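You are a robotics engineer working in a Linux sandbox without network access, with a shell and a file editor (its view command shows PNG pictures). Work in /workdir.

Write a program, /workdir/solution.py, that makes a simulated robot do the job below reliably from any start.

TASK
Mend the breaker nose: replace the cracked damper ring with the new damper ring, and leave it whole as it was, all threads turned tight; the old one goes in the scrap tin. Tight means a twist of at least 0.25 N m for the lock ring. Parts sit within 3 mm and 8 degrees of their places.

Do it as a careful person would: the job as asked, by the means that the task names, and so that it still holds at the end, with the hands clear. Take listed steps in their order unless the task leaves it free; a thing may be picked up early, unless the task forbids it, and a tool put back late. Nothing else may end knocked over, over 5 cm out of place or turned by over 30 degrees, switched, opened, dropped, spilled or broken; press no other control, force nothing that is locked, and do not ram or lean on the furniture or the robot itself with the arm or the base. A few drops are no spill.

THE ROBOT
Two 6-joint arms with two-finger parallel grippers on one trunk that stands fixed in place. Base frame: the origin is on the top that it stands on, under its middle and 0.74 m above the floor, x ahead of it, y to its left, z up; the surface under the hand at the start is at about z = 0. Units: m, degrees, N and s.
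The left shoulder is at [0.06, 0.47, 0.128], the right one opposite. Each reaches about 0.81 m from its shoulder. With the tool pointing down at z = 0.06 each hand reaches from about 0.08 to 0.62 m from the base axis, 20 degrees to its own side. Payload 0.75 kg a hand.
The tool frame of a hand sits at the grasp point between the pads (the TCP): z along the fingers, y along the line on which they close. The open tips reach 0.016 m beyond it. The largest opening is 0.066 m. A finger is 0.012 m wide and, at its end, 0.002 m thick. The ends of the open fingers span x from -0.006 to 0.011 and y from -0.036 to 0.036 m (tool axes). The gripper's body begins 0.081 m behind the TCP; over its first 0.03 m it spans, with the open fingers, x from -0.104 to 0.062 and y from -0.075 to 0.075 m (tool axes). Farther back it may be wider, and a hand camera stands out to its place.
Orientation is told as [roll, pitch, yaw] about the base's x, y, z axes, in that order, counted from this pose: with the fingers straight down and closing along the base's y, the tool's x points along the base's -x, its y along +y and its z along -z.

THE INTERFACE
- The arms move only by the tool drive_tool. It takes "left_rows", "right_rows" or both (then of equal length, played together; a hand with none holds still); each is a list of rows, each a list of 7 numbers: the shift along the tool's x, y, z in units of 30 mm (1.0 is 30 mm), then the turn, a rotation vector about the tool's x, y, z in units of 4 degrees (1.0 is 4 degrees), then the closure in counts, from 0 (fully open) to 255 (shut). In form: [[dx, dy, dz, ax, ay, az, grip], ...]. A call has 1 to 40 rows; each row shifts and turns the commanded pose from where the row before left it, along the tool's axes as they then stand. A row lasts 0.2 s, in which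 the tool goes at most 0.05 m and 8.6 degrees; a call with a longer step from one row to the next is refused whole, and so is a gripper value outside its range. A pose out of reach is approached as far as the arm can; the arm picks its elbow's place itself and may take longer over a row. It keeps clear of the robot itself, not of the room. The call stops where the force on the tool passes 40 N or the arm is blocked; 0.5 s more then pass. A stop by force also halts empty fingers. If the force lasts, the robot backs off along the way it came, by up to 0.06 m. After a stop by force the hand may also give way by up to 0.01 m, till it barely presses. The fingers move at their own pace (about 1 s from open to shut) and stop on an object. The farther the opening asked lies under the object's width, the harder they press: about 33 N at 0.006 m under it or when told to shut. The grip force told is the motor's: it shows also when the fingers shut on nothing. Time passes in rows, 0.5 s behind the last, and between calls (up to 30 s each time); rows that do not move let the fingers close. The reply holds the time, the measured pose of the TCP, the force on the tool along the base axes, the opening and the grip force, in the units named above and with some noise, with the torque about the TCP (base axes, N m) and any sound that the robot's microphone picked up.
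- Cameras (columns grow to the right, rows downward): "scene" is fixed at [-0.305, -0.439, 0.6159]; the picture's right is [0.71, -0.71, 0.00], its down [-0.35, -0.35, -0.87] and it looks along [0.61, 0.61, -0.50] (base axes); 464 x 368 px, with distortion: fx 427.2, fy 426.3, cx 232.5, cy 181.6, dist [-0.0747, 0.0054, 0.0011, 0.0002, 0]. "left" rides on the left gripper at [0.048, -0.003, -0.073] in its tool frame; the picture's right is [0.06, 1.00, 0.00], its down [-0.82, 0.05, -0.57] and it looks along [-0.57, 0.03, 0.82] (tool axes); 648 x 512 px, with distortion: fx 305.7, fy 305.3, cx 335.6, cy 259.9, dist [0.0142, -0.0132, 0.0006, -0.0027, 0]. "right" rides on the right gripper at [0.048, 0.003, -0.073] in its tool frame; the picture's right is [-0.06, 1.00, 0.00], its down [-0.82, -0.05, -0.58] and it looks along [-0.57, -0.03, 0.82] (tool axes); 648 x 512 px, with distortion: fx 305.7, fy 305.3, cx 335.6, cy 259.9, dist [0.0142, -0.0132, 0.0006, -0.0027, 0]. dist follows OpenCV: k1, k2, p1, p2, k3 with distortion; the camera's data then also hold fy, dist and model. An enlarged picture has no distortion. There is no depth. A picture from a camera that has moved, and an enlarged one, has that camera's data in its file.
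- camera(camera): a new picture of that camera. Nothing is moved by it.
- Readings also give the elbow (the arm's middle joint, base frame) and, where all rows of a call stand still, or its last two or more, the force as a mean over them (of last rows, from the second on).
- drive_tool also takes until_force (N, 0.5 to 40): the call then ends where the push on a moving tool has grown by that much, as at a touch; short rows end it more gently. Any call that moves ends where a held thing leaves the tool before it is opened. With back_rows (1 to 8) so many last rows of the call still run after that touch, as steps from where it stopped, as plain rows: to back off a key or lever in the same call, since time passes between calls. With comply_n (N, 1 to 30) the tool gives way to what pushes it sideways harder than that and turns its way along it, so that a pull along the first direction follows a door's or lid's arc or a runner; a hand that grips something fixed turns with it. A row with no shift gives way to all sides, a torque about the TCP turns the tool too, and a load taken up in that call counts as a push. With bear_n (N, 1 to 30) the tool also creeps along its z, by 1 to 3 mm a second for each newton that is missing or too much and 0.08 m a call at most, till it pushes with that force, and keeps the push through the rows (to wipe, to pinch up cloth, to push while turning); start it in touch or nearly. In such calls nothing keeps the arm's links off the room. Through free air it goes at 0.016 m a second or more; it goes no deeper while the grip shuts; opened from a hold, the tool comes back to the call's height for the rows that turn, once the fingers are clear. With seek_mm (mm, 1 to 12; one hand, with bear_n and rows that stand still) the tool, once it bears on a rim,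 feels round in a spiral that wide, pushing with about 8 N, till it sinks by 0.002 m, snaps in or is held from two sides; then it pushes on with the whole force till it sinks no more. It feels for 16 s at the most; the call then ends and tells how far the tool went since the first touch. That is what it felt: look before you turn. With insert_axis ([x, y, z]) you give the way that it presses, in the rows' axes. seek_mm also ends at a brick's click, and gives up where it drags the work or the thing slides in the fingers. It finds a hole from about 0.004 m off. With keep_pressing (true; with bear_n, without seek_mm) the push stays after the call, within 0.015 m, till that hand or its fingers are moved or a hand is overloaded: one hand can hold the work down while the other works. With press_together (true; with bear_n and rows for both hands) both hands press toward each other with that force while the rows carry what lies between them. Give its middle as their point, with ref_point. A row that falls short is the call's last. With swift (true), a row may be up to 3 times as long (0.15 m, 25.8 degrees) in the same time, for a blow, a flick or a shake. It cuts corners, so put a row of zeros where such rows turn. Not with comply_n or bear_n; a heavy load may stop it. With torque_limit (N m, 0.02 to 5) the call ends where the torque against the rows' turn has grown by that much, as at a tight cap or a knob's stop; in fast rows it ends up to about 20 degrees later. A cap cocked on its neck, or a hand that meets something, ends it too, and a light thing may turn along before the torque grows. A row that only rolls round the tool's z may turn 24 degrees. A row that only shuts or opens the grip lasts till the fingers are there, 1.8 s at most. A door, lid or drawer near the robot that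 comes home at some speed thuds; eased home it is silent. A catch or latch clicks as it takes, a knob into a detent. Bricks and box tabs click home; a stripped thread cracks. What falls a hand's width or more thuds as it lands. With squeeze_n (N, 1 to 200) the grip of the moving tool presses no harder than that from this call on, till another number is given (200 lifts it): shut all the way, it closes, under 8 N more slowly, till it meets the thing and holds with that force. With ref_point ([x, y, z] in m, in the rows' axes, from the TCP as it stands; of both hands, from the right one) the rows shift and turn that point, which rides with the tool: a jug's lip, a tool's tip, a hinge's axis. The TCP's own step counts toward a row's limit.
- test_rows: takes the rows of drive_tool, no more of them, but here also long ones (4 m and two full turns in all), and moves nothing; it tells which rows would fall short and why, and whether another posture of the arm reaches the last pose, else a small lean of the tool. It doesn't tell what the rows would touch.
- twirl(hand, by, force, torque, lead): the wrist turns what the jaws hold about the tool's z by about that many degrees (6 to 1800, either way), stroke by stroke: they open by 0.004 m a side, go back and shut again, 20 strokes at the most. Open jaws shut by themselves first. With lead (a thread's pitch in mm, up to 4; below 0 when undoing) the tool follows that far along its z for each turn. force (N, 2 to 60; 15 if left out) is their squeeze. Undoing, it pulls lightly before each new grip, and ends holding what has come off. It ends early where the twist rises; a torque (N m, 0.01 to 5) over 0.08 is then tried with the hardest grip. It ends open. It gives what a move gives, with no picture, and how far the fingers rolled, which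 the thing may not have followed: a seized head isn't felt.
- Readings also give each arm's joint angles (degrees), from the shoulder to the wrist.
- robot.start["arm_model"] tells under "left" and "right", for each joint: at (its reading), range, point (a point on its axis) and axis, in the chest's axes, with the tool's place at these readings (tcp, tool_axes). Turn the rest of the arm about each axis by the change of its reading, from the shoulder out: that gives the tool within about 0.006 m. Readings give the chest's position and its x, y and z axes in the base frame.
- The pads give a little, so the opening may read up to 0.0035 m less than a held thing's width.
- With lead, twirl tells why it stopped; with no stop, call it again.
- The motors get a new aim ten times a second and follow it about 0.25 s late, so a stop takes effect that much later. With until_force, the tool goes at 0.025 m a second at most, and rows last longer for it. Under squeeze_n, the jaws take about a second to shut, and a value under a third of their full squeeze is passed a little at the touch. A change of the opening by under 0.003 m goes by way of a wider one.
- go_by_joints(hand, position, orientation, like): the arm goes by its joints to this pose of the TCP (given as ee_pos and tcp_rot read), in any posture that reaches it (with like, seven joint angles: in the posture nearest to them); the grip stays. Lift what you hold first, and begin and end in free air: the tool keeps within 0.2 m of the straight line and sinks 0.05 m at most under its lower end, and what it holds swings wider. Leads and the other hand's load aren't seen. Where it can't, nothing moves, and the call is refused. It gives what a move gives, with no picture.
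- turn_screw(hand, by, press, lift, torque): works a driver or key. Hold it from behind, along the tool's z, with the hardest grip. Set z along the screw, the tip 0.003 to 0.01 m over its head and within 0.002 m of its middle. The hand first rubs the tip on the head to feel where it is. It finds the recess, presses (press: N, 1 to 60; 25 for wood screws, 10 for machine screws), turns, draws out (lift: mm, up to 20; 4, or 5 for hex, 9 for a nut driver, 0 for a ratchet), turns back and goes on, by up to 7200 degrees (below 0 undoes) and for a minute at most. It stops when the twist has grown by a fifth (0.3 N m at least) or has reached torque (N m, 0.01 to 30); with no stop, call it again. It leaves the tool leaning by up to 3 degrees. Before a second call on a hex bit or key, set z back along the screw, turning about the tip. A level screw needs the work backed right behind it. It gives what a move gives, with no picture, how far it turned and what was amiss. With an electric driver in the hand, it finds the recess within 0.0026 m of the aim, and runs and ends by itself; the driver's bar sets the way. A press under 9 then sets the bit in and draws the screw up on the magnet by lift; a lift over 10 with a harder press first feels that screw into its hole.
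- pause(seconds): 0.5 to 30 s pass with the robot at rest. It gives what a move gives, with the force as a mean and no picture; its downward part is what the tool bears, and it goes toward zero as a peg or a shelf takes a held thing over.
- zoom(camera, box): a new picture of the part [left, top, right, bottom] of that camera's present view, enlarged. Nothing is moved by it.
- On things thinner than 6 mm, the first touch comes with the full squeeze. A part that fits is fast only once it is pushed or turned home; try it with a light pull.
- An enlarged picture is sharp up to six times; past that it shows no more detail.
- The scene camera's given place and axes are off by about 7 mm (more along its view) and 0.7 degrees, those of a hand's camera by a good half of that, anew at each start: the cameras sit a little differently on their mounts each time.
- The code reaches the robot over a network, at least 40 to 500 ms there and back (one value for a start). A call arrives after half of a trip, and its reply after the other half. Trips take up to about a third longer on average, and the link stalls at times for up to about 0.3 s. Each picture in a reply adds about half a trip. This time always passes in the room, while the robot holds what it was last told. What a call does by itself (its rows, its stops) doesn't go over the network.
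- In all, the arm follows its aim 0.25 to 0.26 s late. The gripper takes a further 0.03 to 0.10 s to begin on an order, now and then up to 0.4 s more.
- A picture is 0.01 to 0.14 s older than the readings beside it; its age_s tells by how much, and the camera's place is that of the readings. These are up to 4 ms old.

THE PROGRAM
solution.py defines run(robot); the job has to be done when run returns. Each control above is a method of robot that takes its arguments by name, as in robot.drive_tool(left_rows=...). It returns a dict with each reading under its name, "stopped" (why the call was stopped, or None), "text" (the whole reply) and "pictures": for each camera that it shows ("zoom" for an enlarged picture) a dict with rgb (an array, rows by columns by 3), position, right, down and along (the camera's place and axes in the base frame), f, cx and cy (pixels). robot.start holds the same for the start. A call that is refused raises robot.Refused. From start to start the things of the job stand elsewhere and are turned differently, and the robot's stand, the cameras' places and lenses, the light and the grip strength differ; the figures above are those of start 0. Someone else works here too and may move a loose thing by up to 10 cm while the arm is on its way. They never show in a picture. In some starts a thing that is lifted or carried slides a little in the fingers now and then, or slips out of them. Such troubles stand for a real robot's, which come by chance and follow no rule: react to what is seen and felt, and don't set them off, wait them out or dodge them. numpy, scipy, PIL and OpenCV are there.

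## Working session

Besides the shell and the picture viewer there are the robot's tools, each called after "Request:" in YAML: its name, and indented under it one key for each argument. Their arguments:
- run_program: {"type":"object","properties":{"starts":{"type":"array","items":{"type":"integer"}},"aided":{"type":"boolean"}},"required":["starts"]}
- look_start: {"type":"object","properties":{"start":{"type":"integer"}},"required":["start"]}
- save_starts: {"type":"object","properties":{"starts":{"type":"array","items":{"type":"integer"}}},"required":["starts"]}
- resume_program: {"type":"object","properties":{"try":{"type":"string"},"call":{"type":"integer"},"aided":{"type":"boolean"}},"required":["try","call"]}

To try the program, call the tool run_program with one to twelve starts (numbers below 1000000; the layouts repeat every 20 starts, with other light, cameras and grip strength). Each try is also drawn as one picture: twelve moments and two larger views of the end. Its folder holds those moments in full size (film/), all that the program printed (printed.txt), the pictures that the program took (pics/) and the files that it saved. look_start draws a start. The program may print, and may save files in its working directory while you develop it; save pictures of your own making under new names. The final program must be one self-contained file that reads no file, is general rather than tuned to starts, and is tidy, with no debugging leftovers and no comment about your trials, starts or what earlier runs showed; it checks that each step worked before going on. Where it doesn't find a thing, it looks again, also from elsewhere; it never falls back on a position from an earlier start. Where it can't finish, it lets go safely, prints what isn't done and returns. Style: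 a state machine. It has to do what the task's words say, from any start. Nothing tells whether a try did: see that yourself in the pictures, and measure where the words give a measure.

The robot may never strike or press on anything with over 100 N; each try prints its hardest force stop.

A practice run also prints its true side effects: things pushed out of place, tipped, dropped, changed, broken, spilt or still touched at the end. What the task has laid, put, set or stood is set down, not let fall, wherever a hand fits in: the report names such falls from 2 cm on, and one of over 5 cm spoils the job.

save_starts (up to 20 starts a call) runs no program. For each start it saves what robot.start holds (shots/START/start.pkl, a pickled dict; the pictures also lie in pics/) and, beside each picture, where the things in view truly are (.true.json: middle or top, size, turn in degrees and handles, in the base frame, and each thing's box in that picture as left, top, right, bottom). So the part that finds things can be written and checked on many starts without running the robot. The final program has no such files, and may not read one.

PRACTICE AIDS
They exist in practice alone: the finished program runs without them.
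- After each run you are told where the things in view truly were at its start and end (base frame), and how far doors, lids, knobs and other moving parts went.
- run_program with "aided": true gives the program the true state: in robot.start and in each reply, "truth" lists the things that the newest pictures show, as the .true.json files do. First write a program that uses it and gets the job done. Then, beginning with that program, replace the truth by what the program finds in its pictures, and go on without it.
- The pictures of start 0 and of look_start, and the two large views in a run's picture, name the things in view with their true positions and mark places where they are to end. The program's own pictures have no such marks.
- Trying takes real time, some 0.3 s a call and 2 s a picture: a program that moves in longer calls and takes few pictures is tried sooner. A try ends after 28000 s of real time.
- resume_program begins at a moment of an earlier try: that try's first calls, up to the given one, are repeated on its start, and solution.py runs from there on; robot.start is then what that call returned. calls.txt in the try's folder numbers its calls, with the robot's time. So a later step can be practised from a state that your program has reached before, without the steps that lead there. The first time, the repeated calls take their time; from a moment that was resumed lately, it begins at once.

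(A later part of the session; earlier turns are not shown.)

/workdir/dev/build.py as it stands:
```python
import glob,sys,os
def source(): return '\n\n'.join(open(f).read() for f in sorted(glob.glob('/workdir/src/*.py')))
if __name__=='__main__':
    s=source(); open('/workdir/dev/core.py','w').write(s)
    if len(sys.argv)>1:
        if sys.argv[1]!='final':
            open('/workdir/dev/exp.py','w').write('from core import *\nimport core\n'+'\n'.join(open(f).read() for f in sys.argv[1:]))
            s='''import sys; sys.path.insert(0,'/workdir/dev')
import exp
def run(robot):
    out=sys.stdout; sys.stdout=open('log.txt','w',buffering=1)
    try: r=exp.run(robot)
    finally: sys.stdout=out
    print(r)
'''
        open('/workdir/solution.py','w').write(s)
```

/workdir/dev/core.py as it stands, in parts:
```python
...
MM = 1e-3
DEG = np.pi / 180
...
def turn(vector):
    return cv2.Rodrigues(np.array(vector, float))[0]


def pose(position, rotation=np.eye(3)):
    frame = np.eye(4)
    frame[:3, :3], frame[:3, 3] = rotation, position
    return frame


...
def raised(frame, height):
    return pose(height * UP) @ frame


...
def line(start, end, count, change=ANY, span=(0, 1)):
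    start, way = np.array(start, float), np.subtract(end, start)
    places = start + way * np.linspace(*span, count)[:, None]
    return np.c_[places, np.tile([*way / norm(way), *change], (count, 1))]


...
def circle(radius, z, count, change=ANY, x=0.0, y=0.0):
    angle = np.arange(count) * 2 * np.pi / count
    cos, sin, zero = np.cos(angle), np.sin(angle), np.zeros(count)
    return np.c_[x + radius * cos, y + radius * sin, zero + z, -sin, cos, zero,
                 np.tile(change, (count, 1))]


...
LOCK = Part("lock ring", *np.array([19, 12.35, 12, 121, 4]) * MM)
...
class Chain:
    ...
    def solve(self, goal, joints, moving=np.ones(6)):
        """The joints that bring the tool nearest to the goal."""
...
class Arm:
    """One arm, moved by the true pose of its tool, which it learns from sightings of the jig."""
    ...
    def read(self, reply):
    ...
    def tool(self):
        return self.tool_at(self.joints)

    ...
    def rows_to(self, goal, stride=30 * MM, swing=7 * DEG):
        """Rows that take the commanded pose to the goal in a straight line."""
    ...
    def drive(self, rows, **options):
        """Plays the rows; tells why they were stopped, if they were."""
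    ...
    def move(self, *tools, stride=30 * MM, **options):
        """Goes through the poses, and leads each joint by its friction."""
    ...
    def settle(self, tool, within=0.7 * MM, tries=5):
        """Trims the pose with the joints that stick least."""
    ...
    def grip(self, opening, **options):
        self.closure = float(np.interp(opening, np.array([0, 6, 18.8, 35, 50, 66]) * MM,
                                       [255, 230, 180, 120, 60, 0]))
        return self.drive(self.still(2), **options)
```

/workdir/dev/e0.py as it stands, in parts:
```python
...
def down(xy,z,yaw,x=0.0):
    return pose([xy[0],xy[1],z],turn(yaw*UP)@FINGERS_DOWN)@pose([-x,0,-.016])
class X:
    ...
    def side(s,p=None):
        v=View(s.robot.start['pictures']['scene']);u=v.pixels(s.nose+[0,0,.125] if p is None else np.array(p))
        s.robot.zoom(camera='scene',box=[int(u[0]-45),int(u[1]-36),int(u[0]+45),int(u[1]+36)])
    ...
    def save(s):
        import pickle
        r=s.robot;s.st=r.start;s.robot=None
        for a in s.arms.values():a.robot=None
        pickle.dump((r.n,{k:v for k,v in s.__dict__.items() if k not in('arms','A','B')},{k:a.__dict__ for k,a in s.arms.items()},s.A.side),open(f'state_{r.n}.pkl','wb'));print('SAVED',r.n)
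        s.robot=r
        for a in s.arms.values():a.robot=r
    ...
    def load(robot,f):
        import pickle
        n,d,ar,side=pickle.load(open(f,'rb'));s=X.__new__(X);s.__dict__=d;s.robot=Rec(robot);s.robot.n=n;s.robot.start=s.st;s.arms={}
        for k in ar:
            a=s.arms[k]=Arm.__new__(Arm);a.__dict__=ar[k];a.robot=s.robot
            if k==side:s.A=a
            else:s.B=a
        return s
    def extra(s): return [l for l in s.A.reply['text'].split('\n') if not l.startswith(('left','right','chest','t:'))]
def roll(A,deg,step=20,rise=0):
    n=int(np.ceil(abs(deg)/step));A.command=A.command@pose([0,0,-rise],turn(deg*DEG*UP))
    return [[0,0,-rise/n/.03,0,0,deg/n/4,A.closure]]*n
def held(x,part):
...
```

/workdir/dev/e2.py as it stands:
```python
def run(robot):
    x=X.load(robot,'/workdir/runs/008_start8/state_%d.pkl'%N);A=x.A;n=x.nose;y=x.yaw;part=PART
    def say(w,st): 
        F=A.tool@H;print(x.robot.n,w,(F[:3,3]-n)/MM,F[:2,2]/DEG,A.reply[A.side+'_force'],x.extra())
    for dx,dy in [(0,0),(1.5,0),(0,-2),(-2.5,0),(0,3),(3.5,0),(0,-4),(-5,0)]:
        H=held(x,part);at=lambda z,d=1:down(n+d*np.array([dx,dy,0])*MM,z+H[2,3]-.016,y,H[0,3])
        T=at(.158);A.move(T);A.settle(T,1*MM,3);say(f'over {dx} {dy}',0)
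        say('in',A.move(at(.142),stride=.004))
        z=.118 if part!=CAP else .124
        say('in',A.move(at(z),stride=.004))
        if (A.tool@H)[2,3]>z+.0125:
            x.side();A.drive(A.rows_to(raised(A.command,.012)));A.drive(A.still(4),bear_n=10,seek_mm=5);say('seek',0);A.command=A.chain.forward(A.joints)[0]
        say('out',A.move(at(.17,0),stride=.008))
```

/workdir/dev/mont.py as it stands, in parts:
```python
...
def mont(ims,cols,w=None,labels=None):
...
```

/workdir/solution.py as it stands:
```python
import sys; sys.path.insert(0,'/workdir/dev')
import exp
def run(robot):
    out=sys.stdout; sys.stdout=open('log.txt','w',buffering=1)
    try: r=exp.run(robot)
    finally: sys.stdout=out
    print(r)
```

```bash
cd /workdir && cat runs/009*/log.txt | cut -c1-330; echo "N=26;PART=CAP" > dev/cfg.py; python3 dev/build.py dev/e0.py dev/cfg.py dev/e2.py
```

```text
214 held 0.79 [ 1.1 -0.  19.7] [0.5 0. ] jig 0.95 174 [ 0.3  0.6 -0.2]
217 over 0 0 [ -0.4   0.3 159.1] [-0.2 -0.5] [3.5, 5.5, 3.0] []
218 in [ -0.2   0.9 140.7] [-0.4 -0.5] [1.4, 2.6, -0.2] []
219 in [  0.7   0.3 117.1] [-0.3 -0.6] [0.0, -1.5, -0.9] []
220 out [ -1.8  -0.4 167.4] [-0.  -0.2] [-4.7, -12.8, -7.4] []
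221 held 0.81 [ 1.1 -0.  19.7] [0.5 0. ] jig 0.95 179 [ 0.1 -0.2 -0.1]
224 over 1.5 0 [  1.5  -0.  158.2] [-0.1 -0.4] [2.3, 6.3, 2.5] []
225 in [  0.7   0.7 140.8] [-0.2 -0.5] [3.1, 8.7, 1.6] []
226 in [  1.1  -0.1 117. ] [-0.3 -0.5] [1.1, 1.4, -1.6] []
227 out [ -1.1  -0.7 168.3] [-0.2 -0.2] [4.0, 13.1, 4.8] []
228 held 0.82 [ 1.1 -0.  19.7] [0.5 0. ] jig 0.95 176 [-0.1  0.2  0.1]
232 over 0 -2 [  0.1  -1.  158.2] [-0.4 -0.7] [3.3, 6.5, 0.4] []
233 in [ -0.5  -1.5 142.1] [-0.2 -0.6] [1.1, 1.7, -1.9] []
234 in [  0.5  -0.1 119.6] [-0.5 -1.2] [-4.8, -11.8, -11.9] []
235 out [ -0.5  -2.2 170.8] [-0.2 -0.5] [-4.6, -13.4, -9.2] []
236 held 0.80 [ 1.1 -0.  19.7] [0.5 0. ] jig 0.95 178 [ 0.  -0.1 -0.1]
239 over -2.5 0 [ -2.9   0.7 158.7] [-0.2 -0.8] [6.3, 15.9, 6.0] []
240 in [ -1.8  -0.3 142.2] [-0.3 -0.4] [-1.6, -3.7, -2.3] []
241 in [ -1.8   0.9 133.5] [-0.8 -1.9] [-1.2, -6.4, 6.4] []
244 seek [ 0.8  0.1 66.4] [1.6 1.9] [-3.1, -10.9, 4.2] ['the right tool went since the first touch: [0.0031, 0.0007, -0.0668]']
245 out [ -1.3   0.5 159.2] [0.9 1.4] [1.4, 2.0, -1.1] []
246 held 0.81 [ 0.4 -0.  20.3] [ 2. -0.] jig 0.95 175 [-0.1  0.   0.1]
250 over 0 3 [ -0.1   3.2 151.7] [-0.  -0.6] [4.5, 13.6, 3.5] []
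251 in [ -0.9   2.6 138.3] [-0.1 -0.8] [-0.5, -1.4, -3.4] []
252 in [ -0.1   3.2 134.2] [-0.9 -2.9] [-1.8, -3.7, 8.8] []
255 seek [ 1.   0.9 66.9] [ 0.3 -2.7] [-0.1, 6.0, 7.0] ['the right tool went since the first touch: [0.0013, -0.0028, -0.0663]']
256 out [  2.8  -1.9 165.4] [-0.4 -0.6] [5.3, 15.8, 6.6] []
257 held 0.76 [-0.5 -0.1 21.3] [-0.8 -0. ] jig 0.95 181 [ 0.2 -0.   0.1]
261 over 3.5 0 [  5.6  -2.2 153.6] [0.6 1.7] [4.9, 16.4, 4.8] []
262 in [  3.5  -1.9 140.3] [0.9 1.3] [3.5, 14.0, 4.0] []
263 in [  3.6  -1.6 133.7] [ 0.  -0.2] [-2.0, -3.8, 7.7] []
266 seek [  1.3   0.6 118.1] [2.6 1.3] [3.9, 7.5, 3.6] ['the right tool went since the first touch: [-0.0015, 0.0025, -0.0154]', 'stopped in row 4 (right hand): it sank and bears again, or is held from two sides; the commanded pose is now the measured one']
267 out [ -1.7  -1.7 184.6] [-0.2 -0.9] [-3.4, -8.5, -7.5] []
268 held 0.85 [ 0.2 -0.  20.7] [-4.4 -0.2] jig 0.95 177 [-0.1  0.  -0.2]
272 over 0 -4 [  0.2  -3.4 167.4] [1.3 2.8] [5.4, 14.1, 4.5] []
273 in [ -0.4  -3.  150.4] [1.4 2.9] [-1.3, -4.9, -3.1] []
274 in [  0.   -2.3 134.1] [1.2 2.5] [4.3, 11.6, 10.8] []
277 seek [ 0.9 -0.4 88. ] [2.4 5.1] [5.6, 14.2, 9.4] ['the right tool went since the first touch: [0.0012, 0.0031, -0.0458]', 'stopped in row 4 (right hand): it sank and bears again, or is held from two sides; the commanded pose is now the measured one']
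278 out [ -0.4  -1.  176.1] [1.3 3. ] [6.9, 17.4, 7.4] []
279 held 0.82 [-0.4 -0.  21. ] [-1.8 -0.1] jig 0.95 176 [ 0.  -0.   0.1]
281 over -5 0 [ -5.6   0.5 158.7] [0.7 1. ] [4.8, 14.3, 0.8] []
282 in [ -5.3   0.6 151.8] [0.2 0.2] [3.0, 10.6, 3.0] []
283 in [ -5.1   1.5 150.8] [-0.7 -2. ] [-3.0, -5.3, 14.6] []
286 seek [  0.5  -1.3 130. ] [ 0.8 -2.7] [2.7, 5.2, 2.6] ['the right tool went since the first touch: [0.0059, -0.0032, -0.0209]', 'stopped in row 4 (right hand): it sank and bears again, or is held from two sides; the commanded pose is now the measured one']
287 out [ -1.9  -0.5 177.2] [0.6 0.9] [-1.8, -2.7, -2.5] []
```

Request:
resume_program:
  try: "008_start8"
  call: 26

```text
start 8: the program ran to its end; ended at 175 s after 67 calls; force stops 2, the hardest at 40 N; side effects: nose cap is still touched; picture: runs/010_start8/film.png
truly, at the start (base frame, m): new damper ring middle [0.306, 0.186, 0.007], turned -127.0 degrees; grip sleeve middle [0.235, -0.01, 0.105], turned -90.0 degrees; lock ring middle [0.235, -0.01, 0.127], turned -90.0 degrees; dust cap middle [0.235, -0.01, 0.145], turned -90.0 degrees; cracked damper ring middle [0.235, -0.01, 0.073], turned -90.0 degrees; scrap tin top [0.186, -0.251, 0.004], turned -130.0 degrees; breaker leaflet middle [0.502, 0.02, 0.133], turned -88.0 degrees; scrap tin middle [0.186, -0.251, 0.018], turned -130.0 degrees; demolition breaker middle [0.489, -0.424, 0.04], turned -90.0 degrees
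truly, at the end (base frame, m): new damper ring middle [0.306, 0.186, 0.007], turned -127.0 degrees; thrust collar middle [0.235, -0.01, 0.084], turned -90.0 degrees; grip sleeve middle [0.235, -0.01, 0.105], turned -90.0 degrees; lock ring middle [0.235, -0.01, 0.127], turned -90.0 degrees; dust cap middle [0.233, -0.012, 0.197], turned -85.0 degrees; cracked damper ring middle [0.235, -0.01, 0.073], turned -90.0 degrees; scrap tin top [0.186, -0.251, 0.004], turned -130.0 degrees; breaker leaflet middle [0.502, 0.02, 0.133], turned -88.0 degrees; scrap tin middle [0.186, -0.251, 0.018], turned -130.0 degrees; extension bar middle [-0.065, 0.29, 0.009], turned -94.0 degrees
None
```

```bash
cd /workdir && cat runs/010*/log.txt | cut -c1-330
```

```text
27 held 0.80 [ 2.3 -0.  22.3] [0.7 0. ] jig 0.97 179 [-0.2  0.1 -0. ]
30 over 0 0 [ -0.6   0.1 158.4] [-0.2 -0.2] [-2.2, -6.0, -2.4] []
31 in [  0.9   0.  138.2] [-0.3 -0.4] [4.7, 8.0, 3.1] []
32 in [  0.9  -0.2 134.4] [-0.9 -1.8] [-2.8, -10.2, 3.9] ['heard: snap']
33 out [ -1.3  -0.6 166.5] [-0.3 -0. ] [-5.3, -14.6, -8.4] ['heard: pop']
34 held 0.75 [ 2.3 -0.  22.3] [ 0.8 -0. ] jig 0.97 178 [ 0.1 -0.1 -0. ]
36 over 1.5 0 [  1.    0.2 157.2] [-0.3 -0.4] [0.9, 6.5, 3.6] []
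37 in [  1.3   0.1 149.8] [-0.5 -1.4] [-1.9, -4.8, 3.7] []
38 in [  0.9  -0.2 134.3] [-0.5 -1.4] [-1.1, -2.7, 10.9] ['heard: snap']
39 out [  0.3  -0.  165.3] [-0.4 -0.3] [-1.2, -3.2, -3.3] ['heard: pop']
40 held 0.76 [ 2.4 -0.  22.2] [0.7 0. ] jig 0.98 172 [ 0.1 -0.   0. ]
43 over 0 -2 [ -0.4  -2.4 157.2] [-0.1  0.1] [1.3, 2.8, 1.3] []
44 in [  0.5  -1.  136.4] [-0.2 -0.2] [-1.5, -6.9, -7.2] []
45 in [  1.   -0.4 134.5] [-1.  -2.2] [-1.2, -3.2, 6.8] ['heard: snap']
46 out [  0.1   0.2 167.4] [-0.1 -0.2] [-2.0, -3.8, -2.9] ['heard: pop']
47 held 0.80 [ 2.3 -0.  22.3] [0.3 0. ] jig 0.98 174 [-0.  0.  0.]
51 over -2.5 0 [ -1.5   0.5 155.1] [-0.2 -0.1] [5.5, 15.1, 5.0] []
52 in [ -1.8   0.6 152.5] [-0.7 -1.6] [4.6, 13.8, 14.5] []
53 in [  1.   -0.2 134. ] [-0.7 -1.3] [4.1, 6.5, 9.4] ['heard: snap']
54 out [ -1.1  -1.  170.3] [-0.2 -0.3] [-0.6, -3.7, -3.2] ['heard: pop']
55 held 0.78 [ 2.5 -0.  21.7] [-0.2  0. ] jig 0.97 176 [-0.1 -0.  -0. ]
57 over 0 3 [ -0.4   3.5 157. ] [-0.2 -0. ] [0.8, 2.9, 0.0] []
58 in [  0.    3.6 152.5] [-0.2 -1.2] [2.3, 4.0, 9.4] []
59 in [  2.4   5.4 144.1] [-1.3 -2.2] [5.7, 13.8, 21.4] []
62 seek [  2.6   5.1 142.5] [-0.7 -2. ] [-0.4, 1.2, 2.5] ['the right tool went since the first touch: [0.0005, 0.0001, -0.001]', 'stops so far: 1, the hardest at 40 N', 'stopped in row 4 (right hand): the force on the tool passed its limit at 40 N (the readings are from after the stop); the commanded pose is now the measured one
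63 out [ -0.8  -1.6 172. ] [0.4 0.3] [0.8, 3.1, 0.5] ['stops so far: 1, the hardest at 40 N']
64 held 0.26 [ 6.7 -0.  25. ] [0.7 0. ] jig 0.98 181 [-0.1  0.1  0.1]
67 over 3.5 0 [  3.9  -0.  158.3] [ 0.  -0.9] [3.8, 10.3, 2.3] ['stops so far: 1, the hardest at 40 N']
68 in [  4.6   0.1 149.6] [-0.4 -1.4] [-2.0, -2.6, -1.0] ['stops so far: 1, the hardest at 40 N']
69 in [  1.2   1.7 139.8] [-0.5 -2. ] [-3.7, -7.3, 4.2] ['stops so far: 1, the hardest at 40 N']
72 seek [  1.6   3.3 138.4] [-0.9 -4.5] [-0.4, -1.6, 1.2] ['the right tool went since the first touch: [0.0001, 0.0005, -0.0011]', 'stops so far: 2, the hardest at 40 N', 'stopped in row 4 (right hand): the force on the tool passed its limit at 40 N (the readings are from after the stop); the commanded pose is now the measured o
73 out [ -0.4  -0.9 175.7] [-0.3 -1. ] [-7.0, -16.7, -8.5] ['stops so far: 2, the hardest at 40 N']
74 held 0.27 [ 4.7 -0.1 28.1] [-0.1 -0. ] jig 0.97 167 [ 0.1  0.  -0.1]
76 over 0 -4 [  0.2  -3.5 159.3] [-0.  -0.2] [1.4, -0.4, -2.4] ['stops so far: 2, the hardest at 40 N']
77 in [  0.2  -3.9 151.3] [-0.2 -0.9] [3.0, 7.2, 7.5] ['stops so far: 2, the hardest at 40 N']
78 in [  0.8  -2.4 150.7] [-1.  -2.7] [3.7, 7.5, 19.7] ['stops so far: 2, the hardest at 40 N']
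81 seek [  2.7   5.1 135.1] [-0.4 -2.2] [5.6, 15.8, 11.5] ['the right tool went since the first touch: [0.0025, 0.0083, -0.0157]', 'stops so far: 2, the hardest at 40 N', 'stopped in row 4 (right hand): it sank and bears again, or is held from two sides; the commanded pose is now the measured one']
82 out [ -1.5  -0.3 174. ] [-0.4 -0.4] [2.2, 9.8, 5.1] ['stops so far: 2, the hardest at 40 N']
83 held 0.30 [ 4.7 -0.  28.3] [0.9 0. ] jig 0.97 166 [ 0.  -0.1  0. ]
87 over -5 0 [ -4.4  -0.5 156.9] [-0.8 -1.1] [5.0, 14.8, 3.6] ['stops so far: 2, the hardest at 40 N']
88 in [ -4.9   1.4 150.2] [-0.6 -2. ] [2.8, 8.8, 6.6] ['stops so far: 2, the hardest at 40 N']
89 in [ -3.4   5.6 146.5] [-1.7 -4.3] [3.4, 8.9, 11.4] ['stops so far: 2, the hardest at 40 N']
92 seek [ -5.9  -2.6 138.6] [-0.6 -1.9] [5.0, 14.6, 10.9] ['the right tool went since the first touch: [-0.0007, -0.0034, -0.0111]', 'stops so far: 2, the hardest at 40 N', 'stopped in row 4 (right hand): it sank and bears again, or is held from two sides; the commanded pose is now the measured one']
93 out [ -0.4  -1.4 173.9] [-0.3 -1.5] [-3.6, -10.1, -6.9] ['stops so far: 2, the hardest at 40 N']
```

```bash
cd /workdir && cat > dev/e3.py <<'E'
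def run(robot):
    x=X.load(robot,'/workdir/runs/008_start8/state_112.pkl');A=x.A;n=x.nose;y=x.yaw+150*DEG;part=LOCK
    def say(w,st=0): 
        F=A.tool@H;print(x.robot.n,w,(F[:3,3]-n)/MM,F[:2,2]/DEG,'j6 %.1f'%(A.joints[5]/DEG),A.reply[A.side+'_force'],A.reply[A.side+'_wrist_torque'][2],A.opening,x.extra())
    A.move(down(n,.17,y));H=held(x,part);at=lambda z:down(n,z+H[2,3]-.016,y,H[0,3])
    T=at(.158);A.move(T);A.settle(T,1*MM,3);say('over')
    say('in',A.move(at(.142),stride=.004));say('in',A.move(at(.119),stride=.004));x.side()
    A.grip(.05);x.side();x.save()
    for k in range(6):
        T=down(n,.129-.001*k,y);A.settle(T);A.grip(0);say('shut');A.drive(A.rows_to(raised(A.command,-.008)))
        for j in range(3):
            st=A.drive(roll(A,100,10),torque_limit=.15);say('roll')
            if st:break
        r=x.robot.camera(camera=A.side);print([(t['name'][:4],t['yaw'],t['foot_top_z'][0]) for t in r['truth'] if t['name'][:4] in('lock','grip','thru')])
        if st and k>1:break
        A.grip(.05);A.drive(roll(A,-150,23));A.move(T)
    x.save()
    for j in range(22):
        st=A.drive(roll(A,2,2));say('roll')
        r=x.robot.camera(camera=A.side);print([(t['name'][:4],t['yaw'],t['foot_top_z'][0]) for t in r['truth'] if t['name'][:4] in('lock','grip')])
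E
python3 dev/build.py dev/e0.py dev/e3.py
```

```text
(no output)
```

Request:
resume_program:
  try: "008_start8"
  call: 112
  aided: true

```text
start 8: the program ran to its end; ended at 290 s after 100 calls; force stops 0; side effects: nose lock is still touched; picture: runs/011_start8/film.png
truly, at the start (base frame, m): new damper ring middle [0.306, 0.186, 0.007], turned -127.0 degrees; grip sleeve middle [0.235, -0.01, 0.105], turned -90.0 degrees; lock ring middle [0.235, -0.01, 0.127], turned -90.0 degrees; dust cap middle [0.235, -0.01, 0.145], turned -90.0 degrees; cracked damper ring middle [0.235, -0.01, 0.073], turned -90.0 degrees; scrap tin top [0.186, -0.251, 0.004], turned -130.0 degrees; breaker leaflet middle [0.502, 0.02, 0.133], turned -88.0 degrees; scrap tin middle [0.186, -0.251, 0.018], turned -130.0 degrees; demolition breaker middle [0.489, -0.424, 0.04], turned -90.0 degrees
truly, at the end (base frame, m): new damper ring middle [0.306, 0.186, 0.007], turned -127.0 degrees; thrust collar middle [0.235, -0.01, 0.084], turned -90.0 degrees; grip sleeve middle [0.235, -0.01, 0.105], turned -90.0 degrees; lock ring middle [0.235, -0.01, 0.127], turned 16.0 degrees; dust cap middle [0.132, -0.008, 0.011], turned -90.0 degrees; cracked damper ring middle [0.235, -0.01, 0.073], turned -90.0 degrees; scrap tin top [0.186, -0.251, 0.004], turned -130.0 degrees; breaker leaflet middle [0.502, 0.02, 0.133], turned -88.0 degrees; scrap tin middle [0.186, -0.251, 0.018], turned -130.0 degrees; extension bar middle [-0.065, 0.29, 0.009], turned -94.0 degrees
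None
```

```bash
cd /workdir && cat runs/011*/log.txt | cut -c1-330
```

```text
114 held 0.92 [-0.8 -0.1 21.3] [0.3 0. ] jig 0.89 119 [0.4 0.1 0.1]
116 over [  0.7  -0.1 158. ] [0.2 0.2] j6 -152.3 [0.2, -0.9, 0.3] 0.0 0.0366 []
117 in [  0.5  -0.1 139.2] [0.2 0.4] j6 -152.2 [1.8, 1.3, -1.0] 0.03 0.0366 []
118 in [  0.2   0.3 124.4] [ 0.1 -0.4] j6 -152.1 [5.0, 16.0, 13.3] -0.01 0.0366 []
SAVED 121
124 shut [ -1.2  -0.6 122.1] [ 0.  -0.1] j6 -151.9 [-1.4, -3.7, 0.0] -0.02 0.0368 []
126 roll [ -0.3   2.9 121.4] [-0.5 -1.6] j6 -52.5 [-1.0, -1.2, 0.4] 0.06 0.0368 []
127 roll [  2.8   1.6 120.6] [-1.1 -1.3] j6 47.4 [0.5, 2.1, 1.1] 0.07 0.0368 []
128 roll [  1.1  -1.3 120.1] [-0.4 -0.5] j6 147.5 [0.1, -2.1, 1.8] 0.12 0.0368 []
[('thru', -90.0, 0.08), ('grip', -90.0, 0.089), ('lock', 93.0, 0.124)]
136 shut [ -1.   -0.8 122.5] [0.3 0.4] j6 -151.7 [1.6, 6.0, 4.0] -0.01 0.0367 []
138 roll [ -0.2   2.5 121.9] [-0.1 -1. ] j6 -52.5 [1.6, 3.7, 7.4] 0.07 0.0367 []
139 roll [  2.7   1.4 121.4] [-0.8 -0.7] j6 47.3 [1.7, 5.9, 9.2] 0.08 0.0367 []
140 roll [  1.1  -1.  120.7] [-0.3  0. ] j6 147.7 [-1.0, -4.1, 4.9] 0.11 0.0367 []
[('thru', -90.0, 0.08), ('grip', -90.0, 0.089), ('lock', 154.0, 0.123)]
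150 shut [ -0.   -0.1 120.8] [0.2 0.1] j6 -152.0 [6.8, 17.6, 9.3] -0.03 0.0368 []
152 roll [  0.4   1.7 120.3] [-0.4 -1.1] j6 -52.4 [1.8, 4.3, 7.0] 0.04 0.0368 []
153 roll [  1.9   1.2 119.9] [-0.8 -0.8] j6 47.5 [-1.4, -4.3, 1.1] 0.05 0.0368 []
154 roll [  1.    0.1 119.7] [-0.4 -0.5] j6 147.6 [0.5, 2.4, 5.7] 0.05 0.0368 []
[('thru', -90.0, 0.08), ('grip', -90.0, 0.089), ('lock', -146.0, 0.122)]
164 shut [ -1.1  -0.5 119.2] [ 0.3 -0.2] j6 -152.0 [-4.6, -11.4, -3.3] 0.0 0.0368 []
166 roll [ -0.    2.6 118.8] [-0.4 -1.7] j6 -52.7 [1.9, 8.3, 6.1] 0.05 0.0368 []
167 roll [  1.5   1.3 118.3] [-0.8 -1.4] j6 40.7 [-3.7, -7.5, 0.0] -0.41 0.0371 ['stopped in row 10 (right hand): the torque grew by the amount asked; the commanded pose is now the measured one']
[('thru', -90.0, 0.08), ('grip', -90.0, 0.089), ('lock', 20.0, 0.121)]
SAVED 168
169 roll [  1.4   1.2 118.3] [-0.6 -1.3] j6 40.4 [-0.7, -4.6, 0.2] 0.16 0.0367 []
[('grip', -90.0, 0.089), ('lock', 20.0, 0.121)]
171 roll [  1.3   1.1 118.3] [-0.8 -1.2] j6 41.3 [-3.4, -11.9, -1.3] 0.46 0.0366 []
[('grip', -90.0, 0.089), ('lock', 20.0, 0.121)]
173 roll [  1.3   1.1 118.4] [-0.8 -1.2] j6 42.9 [-1.3, -1.9, 0.6] 0.49 0.0366 []
[('grip', -90.0, 0.089), ('lock', 19.0, 0.121)]
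175 roll [  1.4   1.1 118.4] [-0.8 -1.2] j6 44.4 [-0.2, -1.3, 0.1] 0.55 0.0366 []
[('grip', -90.0, 0.089), ('lock', 19.0, 0.121)]
177 roll [  1.4   1.2 118.4] [-0.8 -1.2] j6 46.8 [-0.8, -1.4, -0.7] 0.44 0.0365 []
[('grip', -90.0, 0.089), ('lock', 19.0, 0.121)]
179 roll [  1.8   1.1 118.4] [-1.  -1.2] j6 48.9 [1.1, 2.7, 2.0] 0.43 0.0366 []
[('grip', -90.0, 0.089), ('lock', 19.0, 0.121)]
181 roll [  1.9   1.1 118.4] [-1.  -1.1] j6 51.1 [0.4, 3.8, 3.7] 0.32 0.0366 []
[('grip', -90.0, 0.089), ('lock', 19.0, 0.121)]
183 roll [  2.    1.1 118.4] [-0.9 -1.2] j6 53.2 [0.1, -1.0, 0.4] 0.4 0.0366 []
[('grip', -90.0, 0.089), ('lock', 19.0, 0.121)]
185 roll [  1.9   1.  118.4] [-0.9 -1.2] j6 54.8 [-1.7, -3.0, -0.2] 0.54 0.0367 []
[('grip', -90.0, 0.089), ('lock', 18.0, 0.121)]
187 roll [  1.3   0.9 118.3] [-0.8 -1.1] j6 56.7 [0.5, 1.2, 2.4] 0.6 0.0367 []
[('grip', -90.0, 0.089), ('lock', 18.0, 0.121)]
189 roll [  0.9   0.8 118.4] [-0.7 -1. ] j6 58.5 [0.1, 1.1, 2.5] 0.58 0.0367 []
[('grip', -90.0, 0.089), ('lock', 18.0, 0.121)]
191 roll [  0.5   0.7 118.5] [-0.9 -1. ] j6 60.4 [4.7, 14.6, 11.2] 0.6 0.0369 []
[('grip', -90.0, 0.089), ('lock', 18.0, 0.121)]
193 roll [ -0.6   0.7 118.3] [-0.6 -1. ] j6 62.6 [-2.5, -5.1, -0.5] 0.54 0.0369 []
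[('grip', -90.0, 0.089), ('lock', 18.0, 0.121)]
195 roll [ -1.    0.9 118.5] [-0.8 -1. ] j6 65.1 [1.7, 6.5, 6.4] 0.4 0.0367 []
[('grip', -90.0, 0.089), ('lock', 17.0, 0.121)]
197 roll [ -1.6   0.8 118.3] [-0.6 -1. ] j6 67.1 [-0.7, 4.7, 6.1] 0.37 0.0366 []
[('grip', -90.0, 0.089), ('lock', 17.0, 0.121)]
199 roll [ -2.5   1.1 118.3] [-0.6 -0.9] j6 69.1 [-1.4, 2.5, 4.0] 0.38 0.0366 []
[('grip', -90.0, 0.089), ('lock', 17.0, 0.121)]
201 roll [ -3.    1.1 118.3] [-0.7 -0.9] j6 71.0 [0.9, 7.2, 6.2] 0.46 0.0364 []
[('grip', -90.0, 0.089), ('lock', 17.0, 0.121)]
203 roll [ -3.3   1.4 118.3] [-0.6 -1.1] j6 72.8 [-1.2, 4.5, 4.5] 0.45 0.0364 []
[('grip', -90.0, 0.089), ('lock', 17.0, 0.121)]
205 roll [ -4.3   1.4 118.5] [-0.5 -1. ] j6 75.6 [-3.6, -2.7, -0.2] 0.28 0.0362 []
[('grip', -90.0, 0.089), ('lock', 17.0, 0.121)]
207 roll [ -4.6   1.5 118.5] [-0.4 -1. ] j6 76.8 [-1.4, 1.9, 3.7] 0.36 0.036 []
[('grip', -90.0, 0.089), ('lock', 17.0, 0.121)]
209 roll [ -5.1   2.  118.4] [-0.3 -1.1] j6 79.5 [-0.6, 6.2, 5.1] 0.38 0.0358 []
[('grip', -90.0, 0.089), ('lock', 17.0, 0.121)]
211 roll [ -5.6   2.4 118.4] [-0.2 -1.2] j6 81.3 [-1.9, 6.9, 4.8] 0.32 0.0354 []
[('grip', -90.0, 0.089), ('lock', 16.0, 0.121)]
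```

```bash
cd /workdir && cat > dev/t5.py <<'E'
import sys; sys.path.insert(0,'/workdir/dev')
from core import *; from rec import *; from mont import mont
np.set_printoptions(precision=2,suppress=True,linewidth=200)
ims=[]
for rn,side in(('runs/008_start8','right'),('runs/008_start2','left')):
    run,L=load(rn);st=L[0][3]
    for c in st['pictures']: st['pictures'][c]=pic(run,L[0],c)
    class R: start=st
    a=Arm(R,side);C=a.command;D=[]
    for e in L[1:]:
        if side+'_rows' in e[2]:
            q0=a.joints;Cs=[]
            for r in e[2][side+'_rows']: C=C@pose(np.array(r[:3])*.03,turn(np.array(r[3:6])*4*DEG));Cs.append(C)
            a.read(e[3]);z=a.tool[2,3]
            free=e[3][side+'_gripper_force']<5 or z>.185
            if len(Cs)>3 and free and not any(e[2][side+'_rows'][-2][:6]): D.append((q0,a.chain.solve(Cs[-2],a.joints),a.chain.solve(Cs[-1],a.joints),a.joints))
    D=np.array(D)/DEG
    for j in range(5):
        im=np.full((300,380,3),255,'u1');cv2.line(im,(190,0),(190,300),(0,0,0));sc=60 if j==1 else 150
        for k in np.arange(-2,2.1,.5): cv2.line(im,(0,int(150-k*sc)),(380,int(150-k*sc)),(200,200,200) if k else (0,0,0))
        for d in D: cv2.circle(im,(int(190+np.arcsinh((d[3,j]-d[0,j])*3)*35),int(150-(d[1,j]-d[3,j])*sc)),3,(int(np.clip((d[3,1]-20)*12,0,255)),0,int(np.clip(255-(d[3,1]-20)*12,0,255))),-1)
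        ims.append(im)
    print(len(D),np.corrcoef((D[:,2]-D[:,3]).T)[1],(D[:,2]-D[:,3]).mean(0),(D[:,2]-D[:,3]).std(0))
cv2.imwrite('v/a.png',mont(ims,5))
E
python3 dev/t5.py
```

```text
60 [ 0.16  1.   -0.64  0.02  0.5   0.26] [-0.09 -0.26 -0.26  0.32  0.1   0.06] [0.11 0.22 0.43 0.16 0.26 0.22]
55 [-0.07  1.   -0.18 -0.21  0.24  0.12] [-0.   -0.26  0.12  0.27 -0.09 -0.16] [0.11 0.28 0.23 0.12 0.2  0.17]
```

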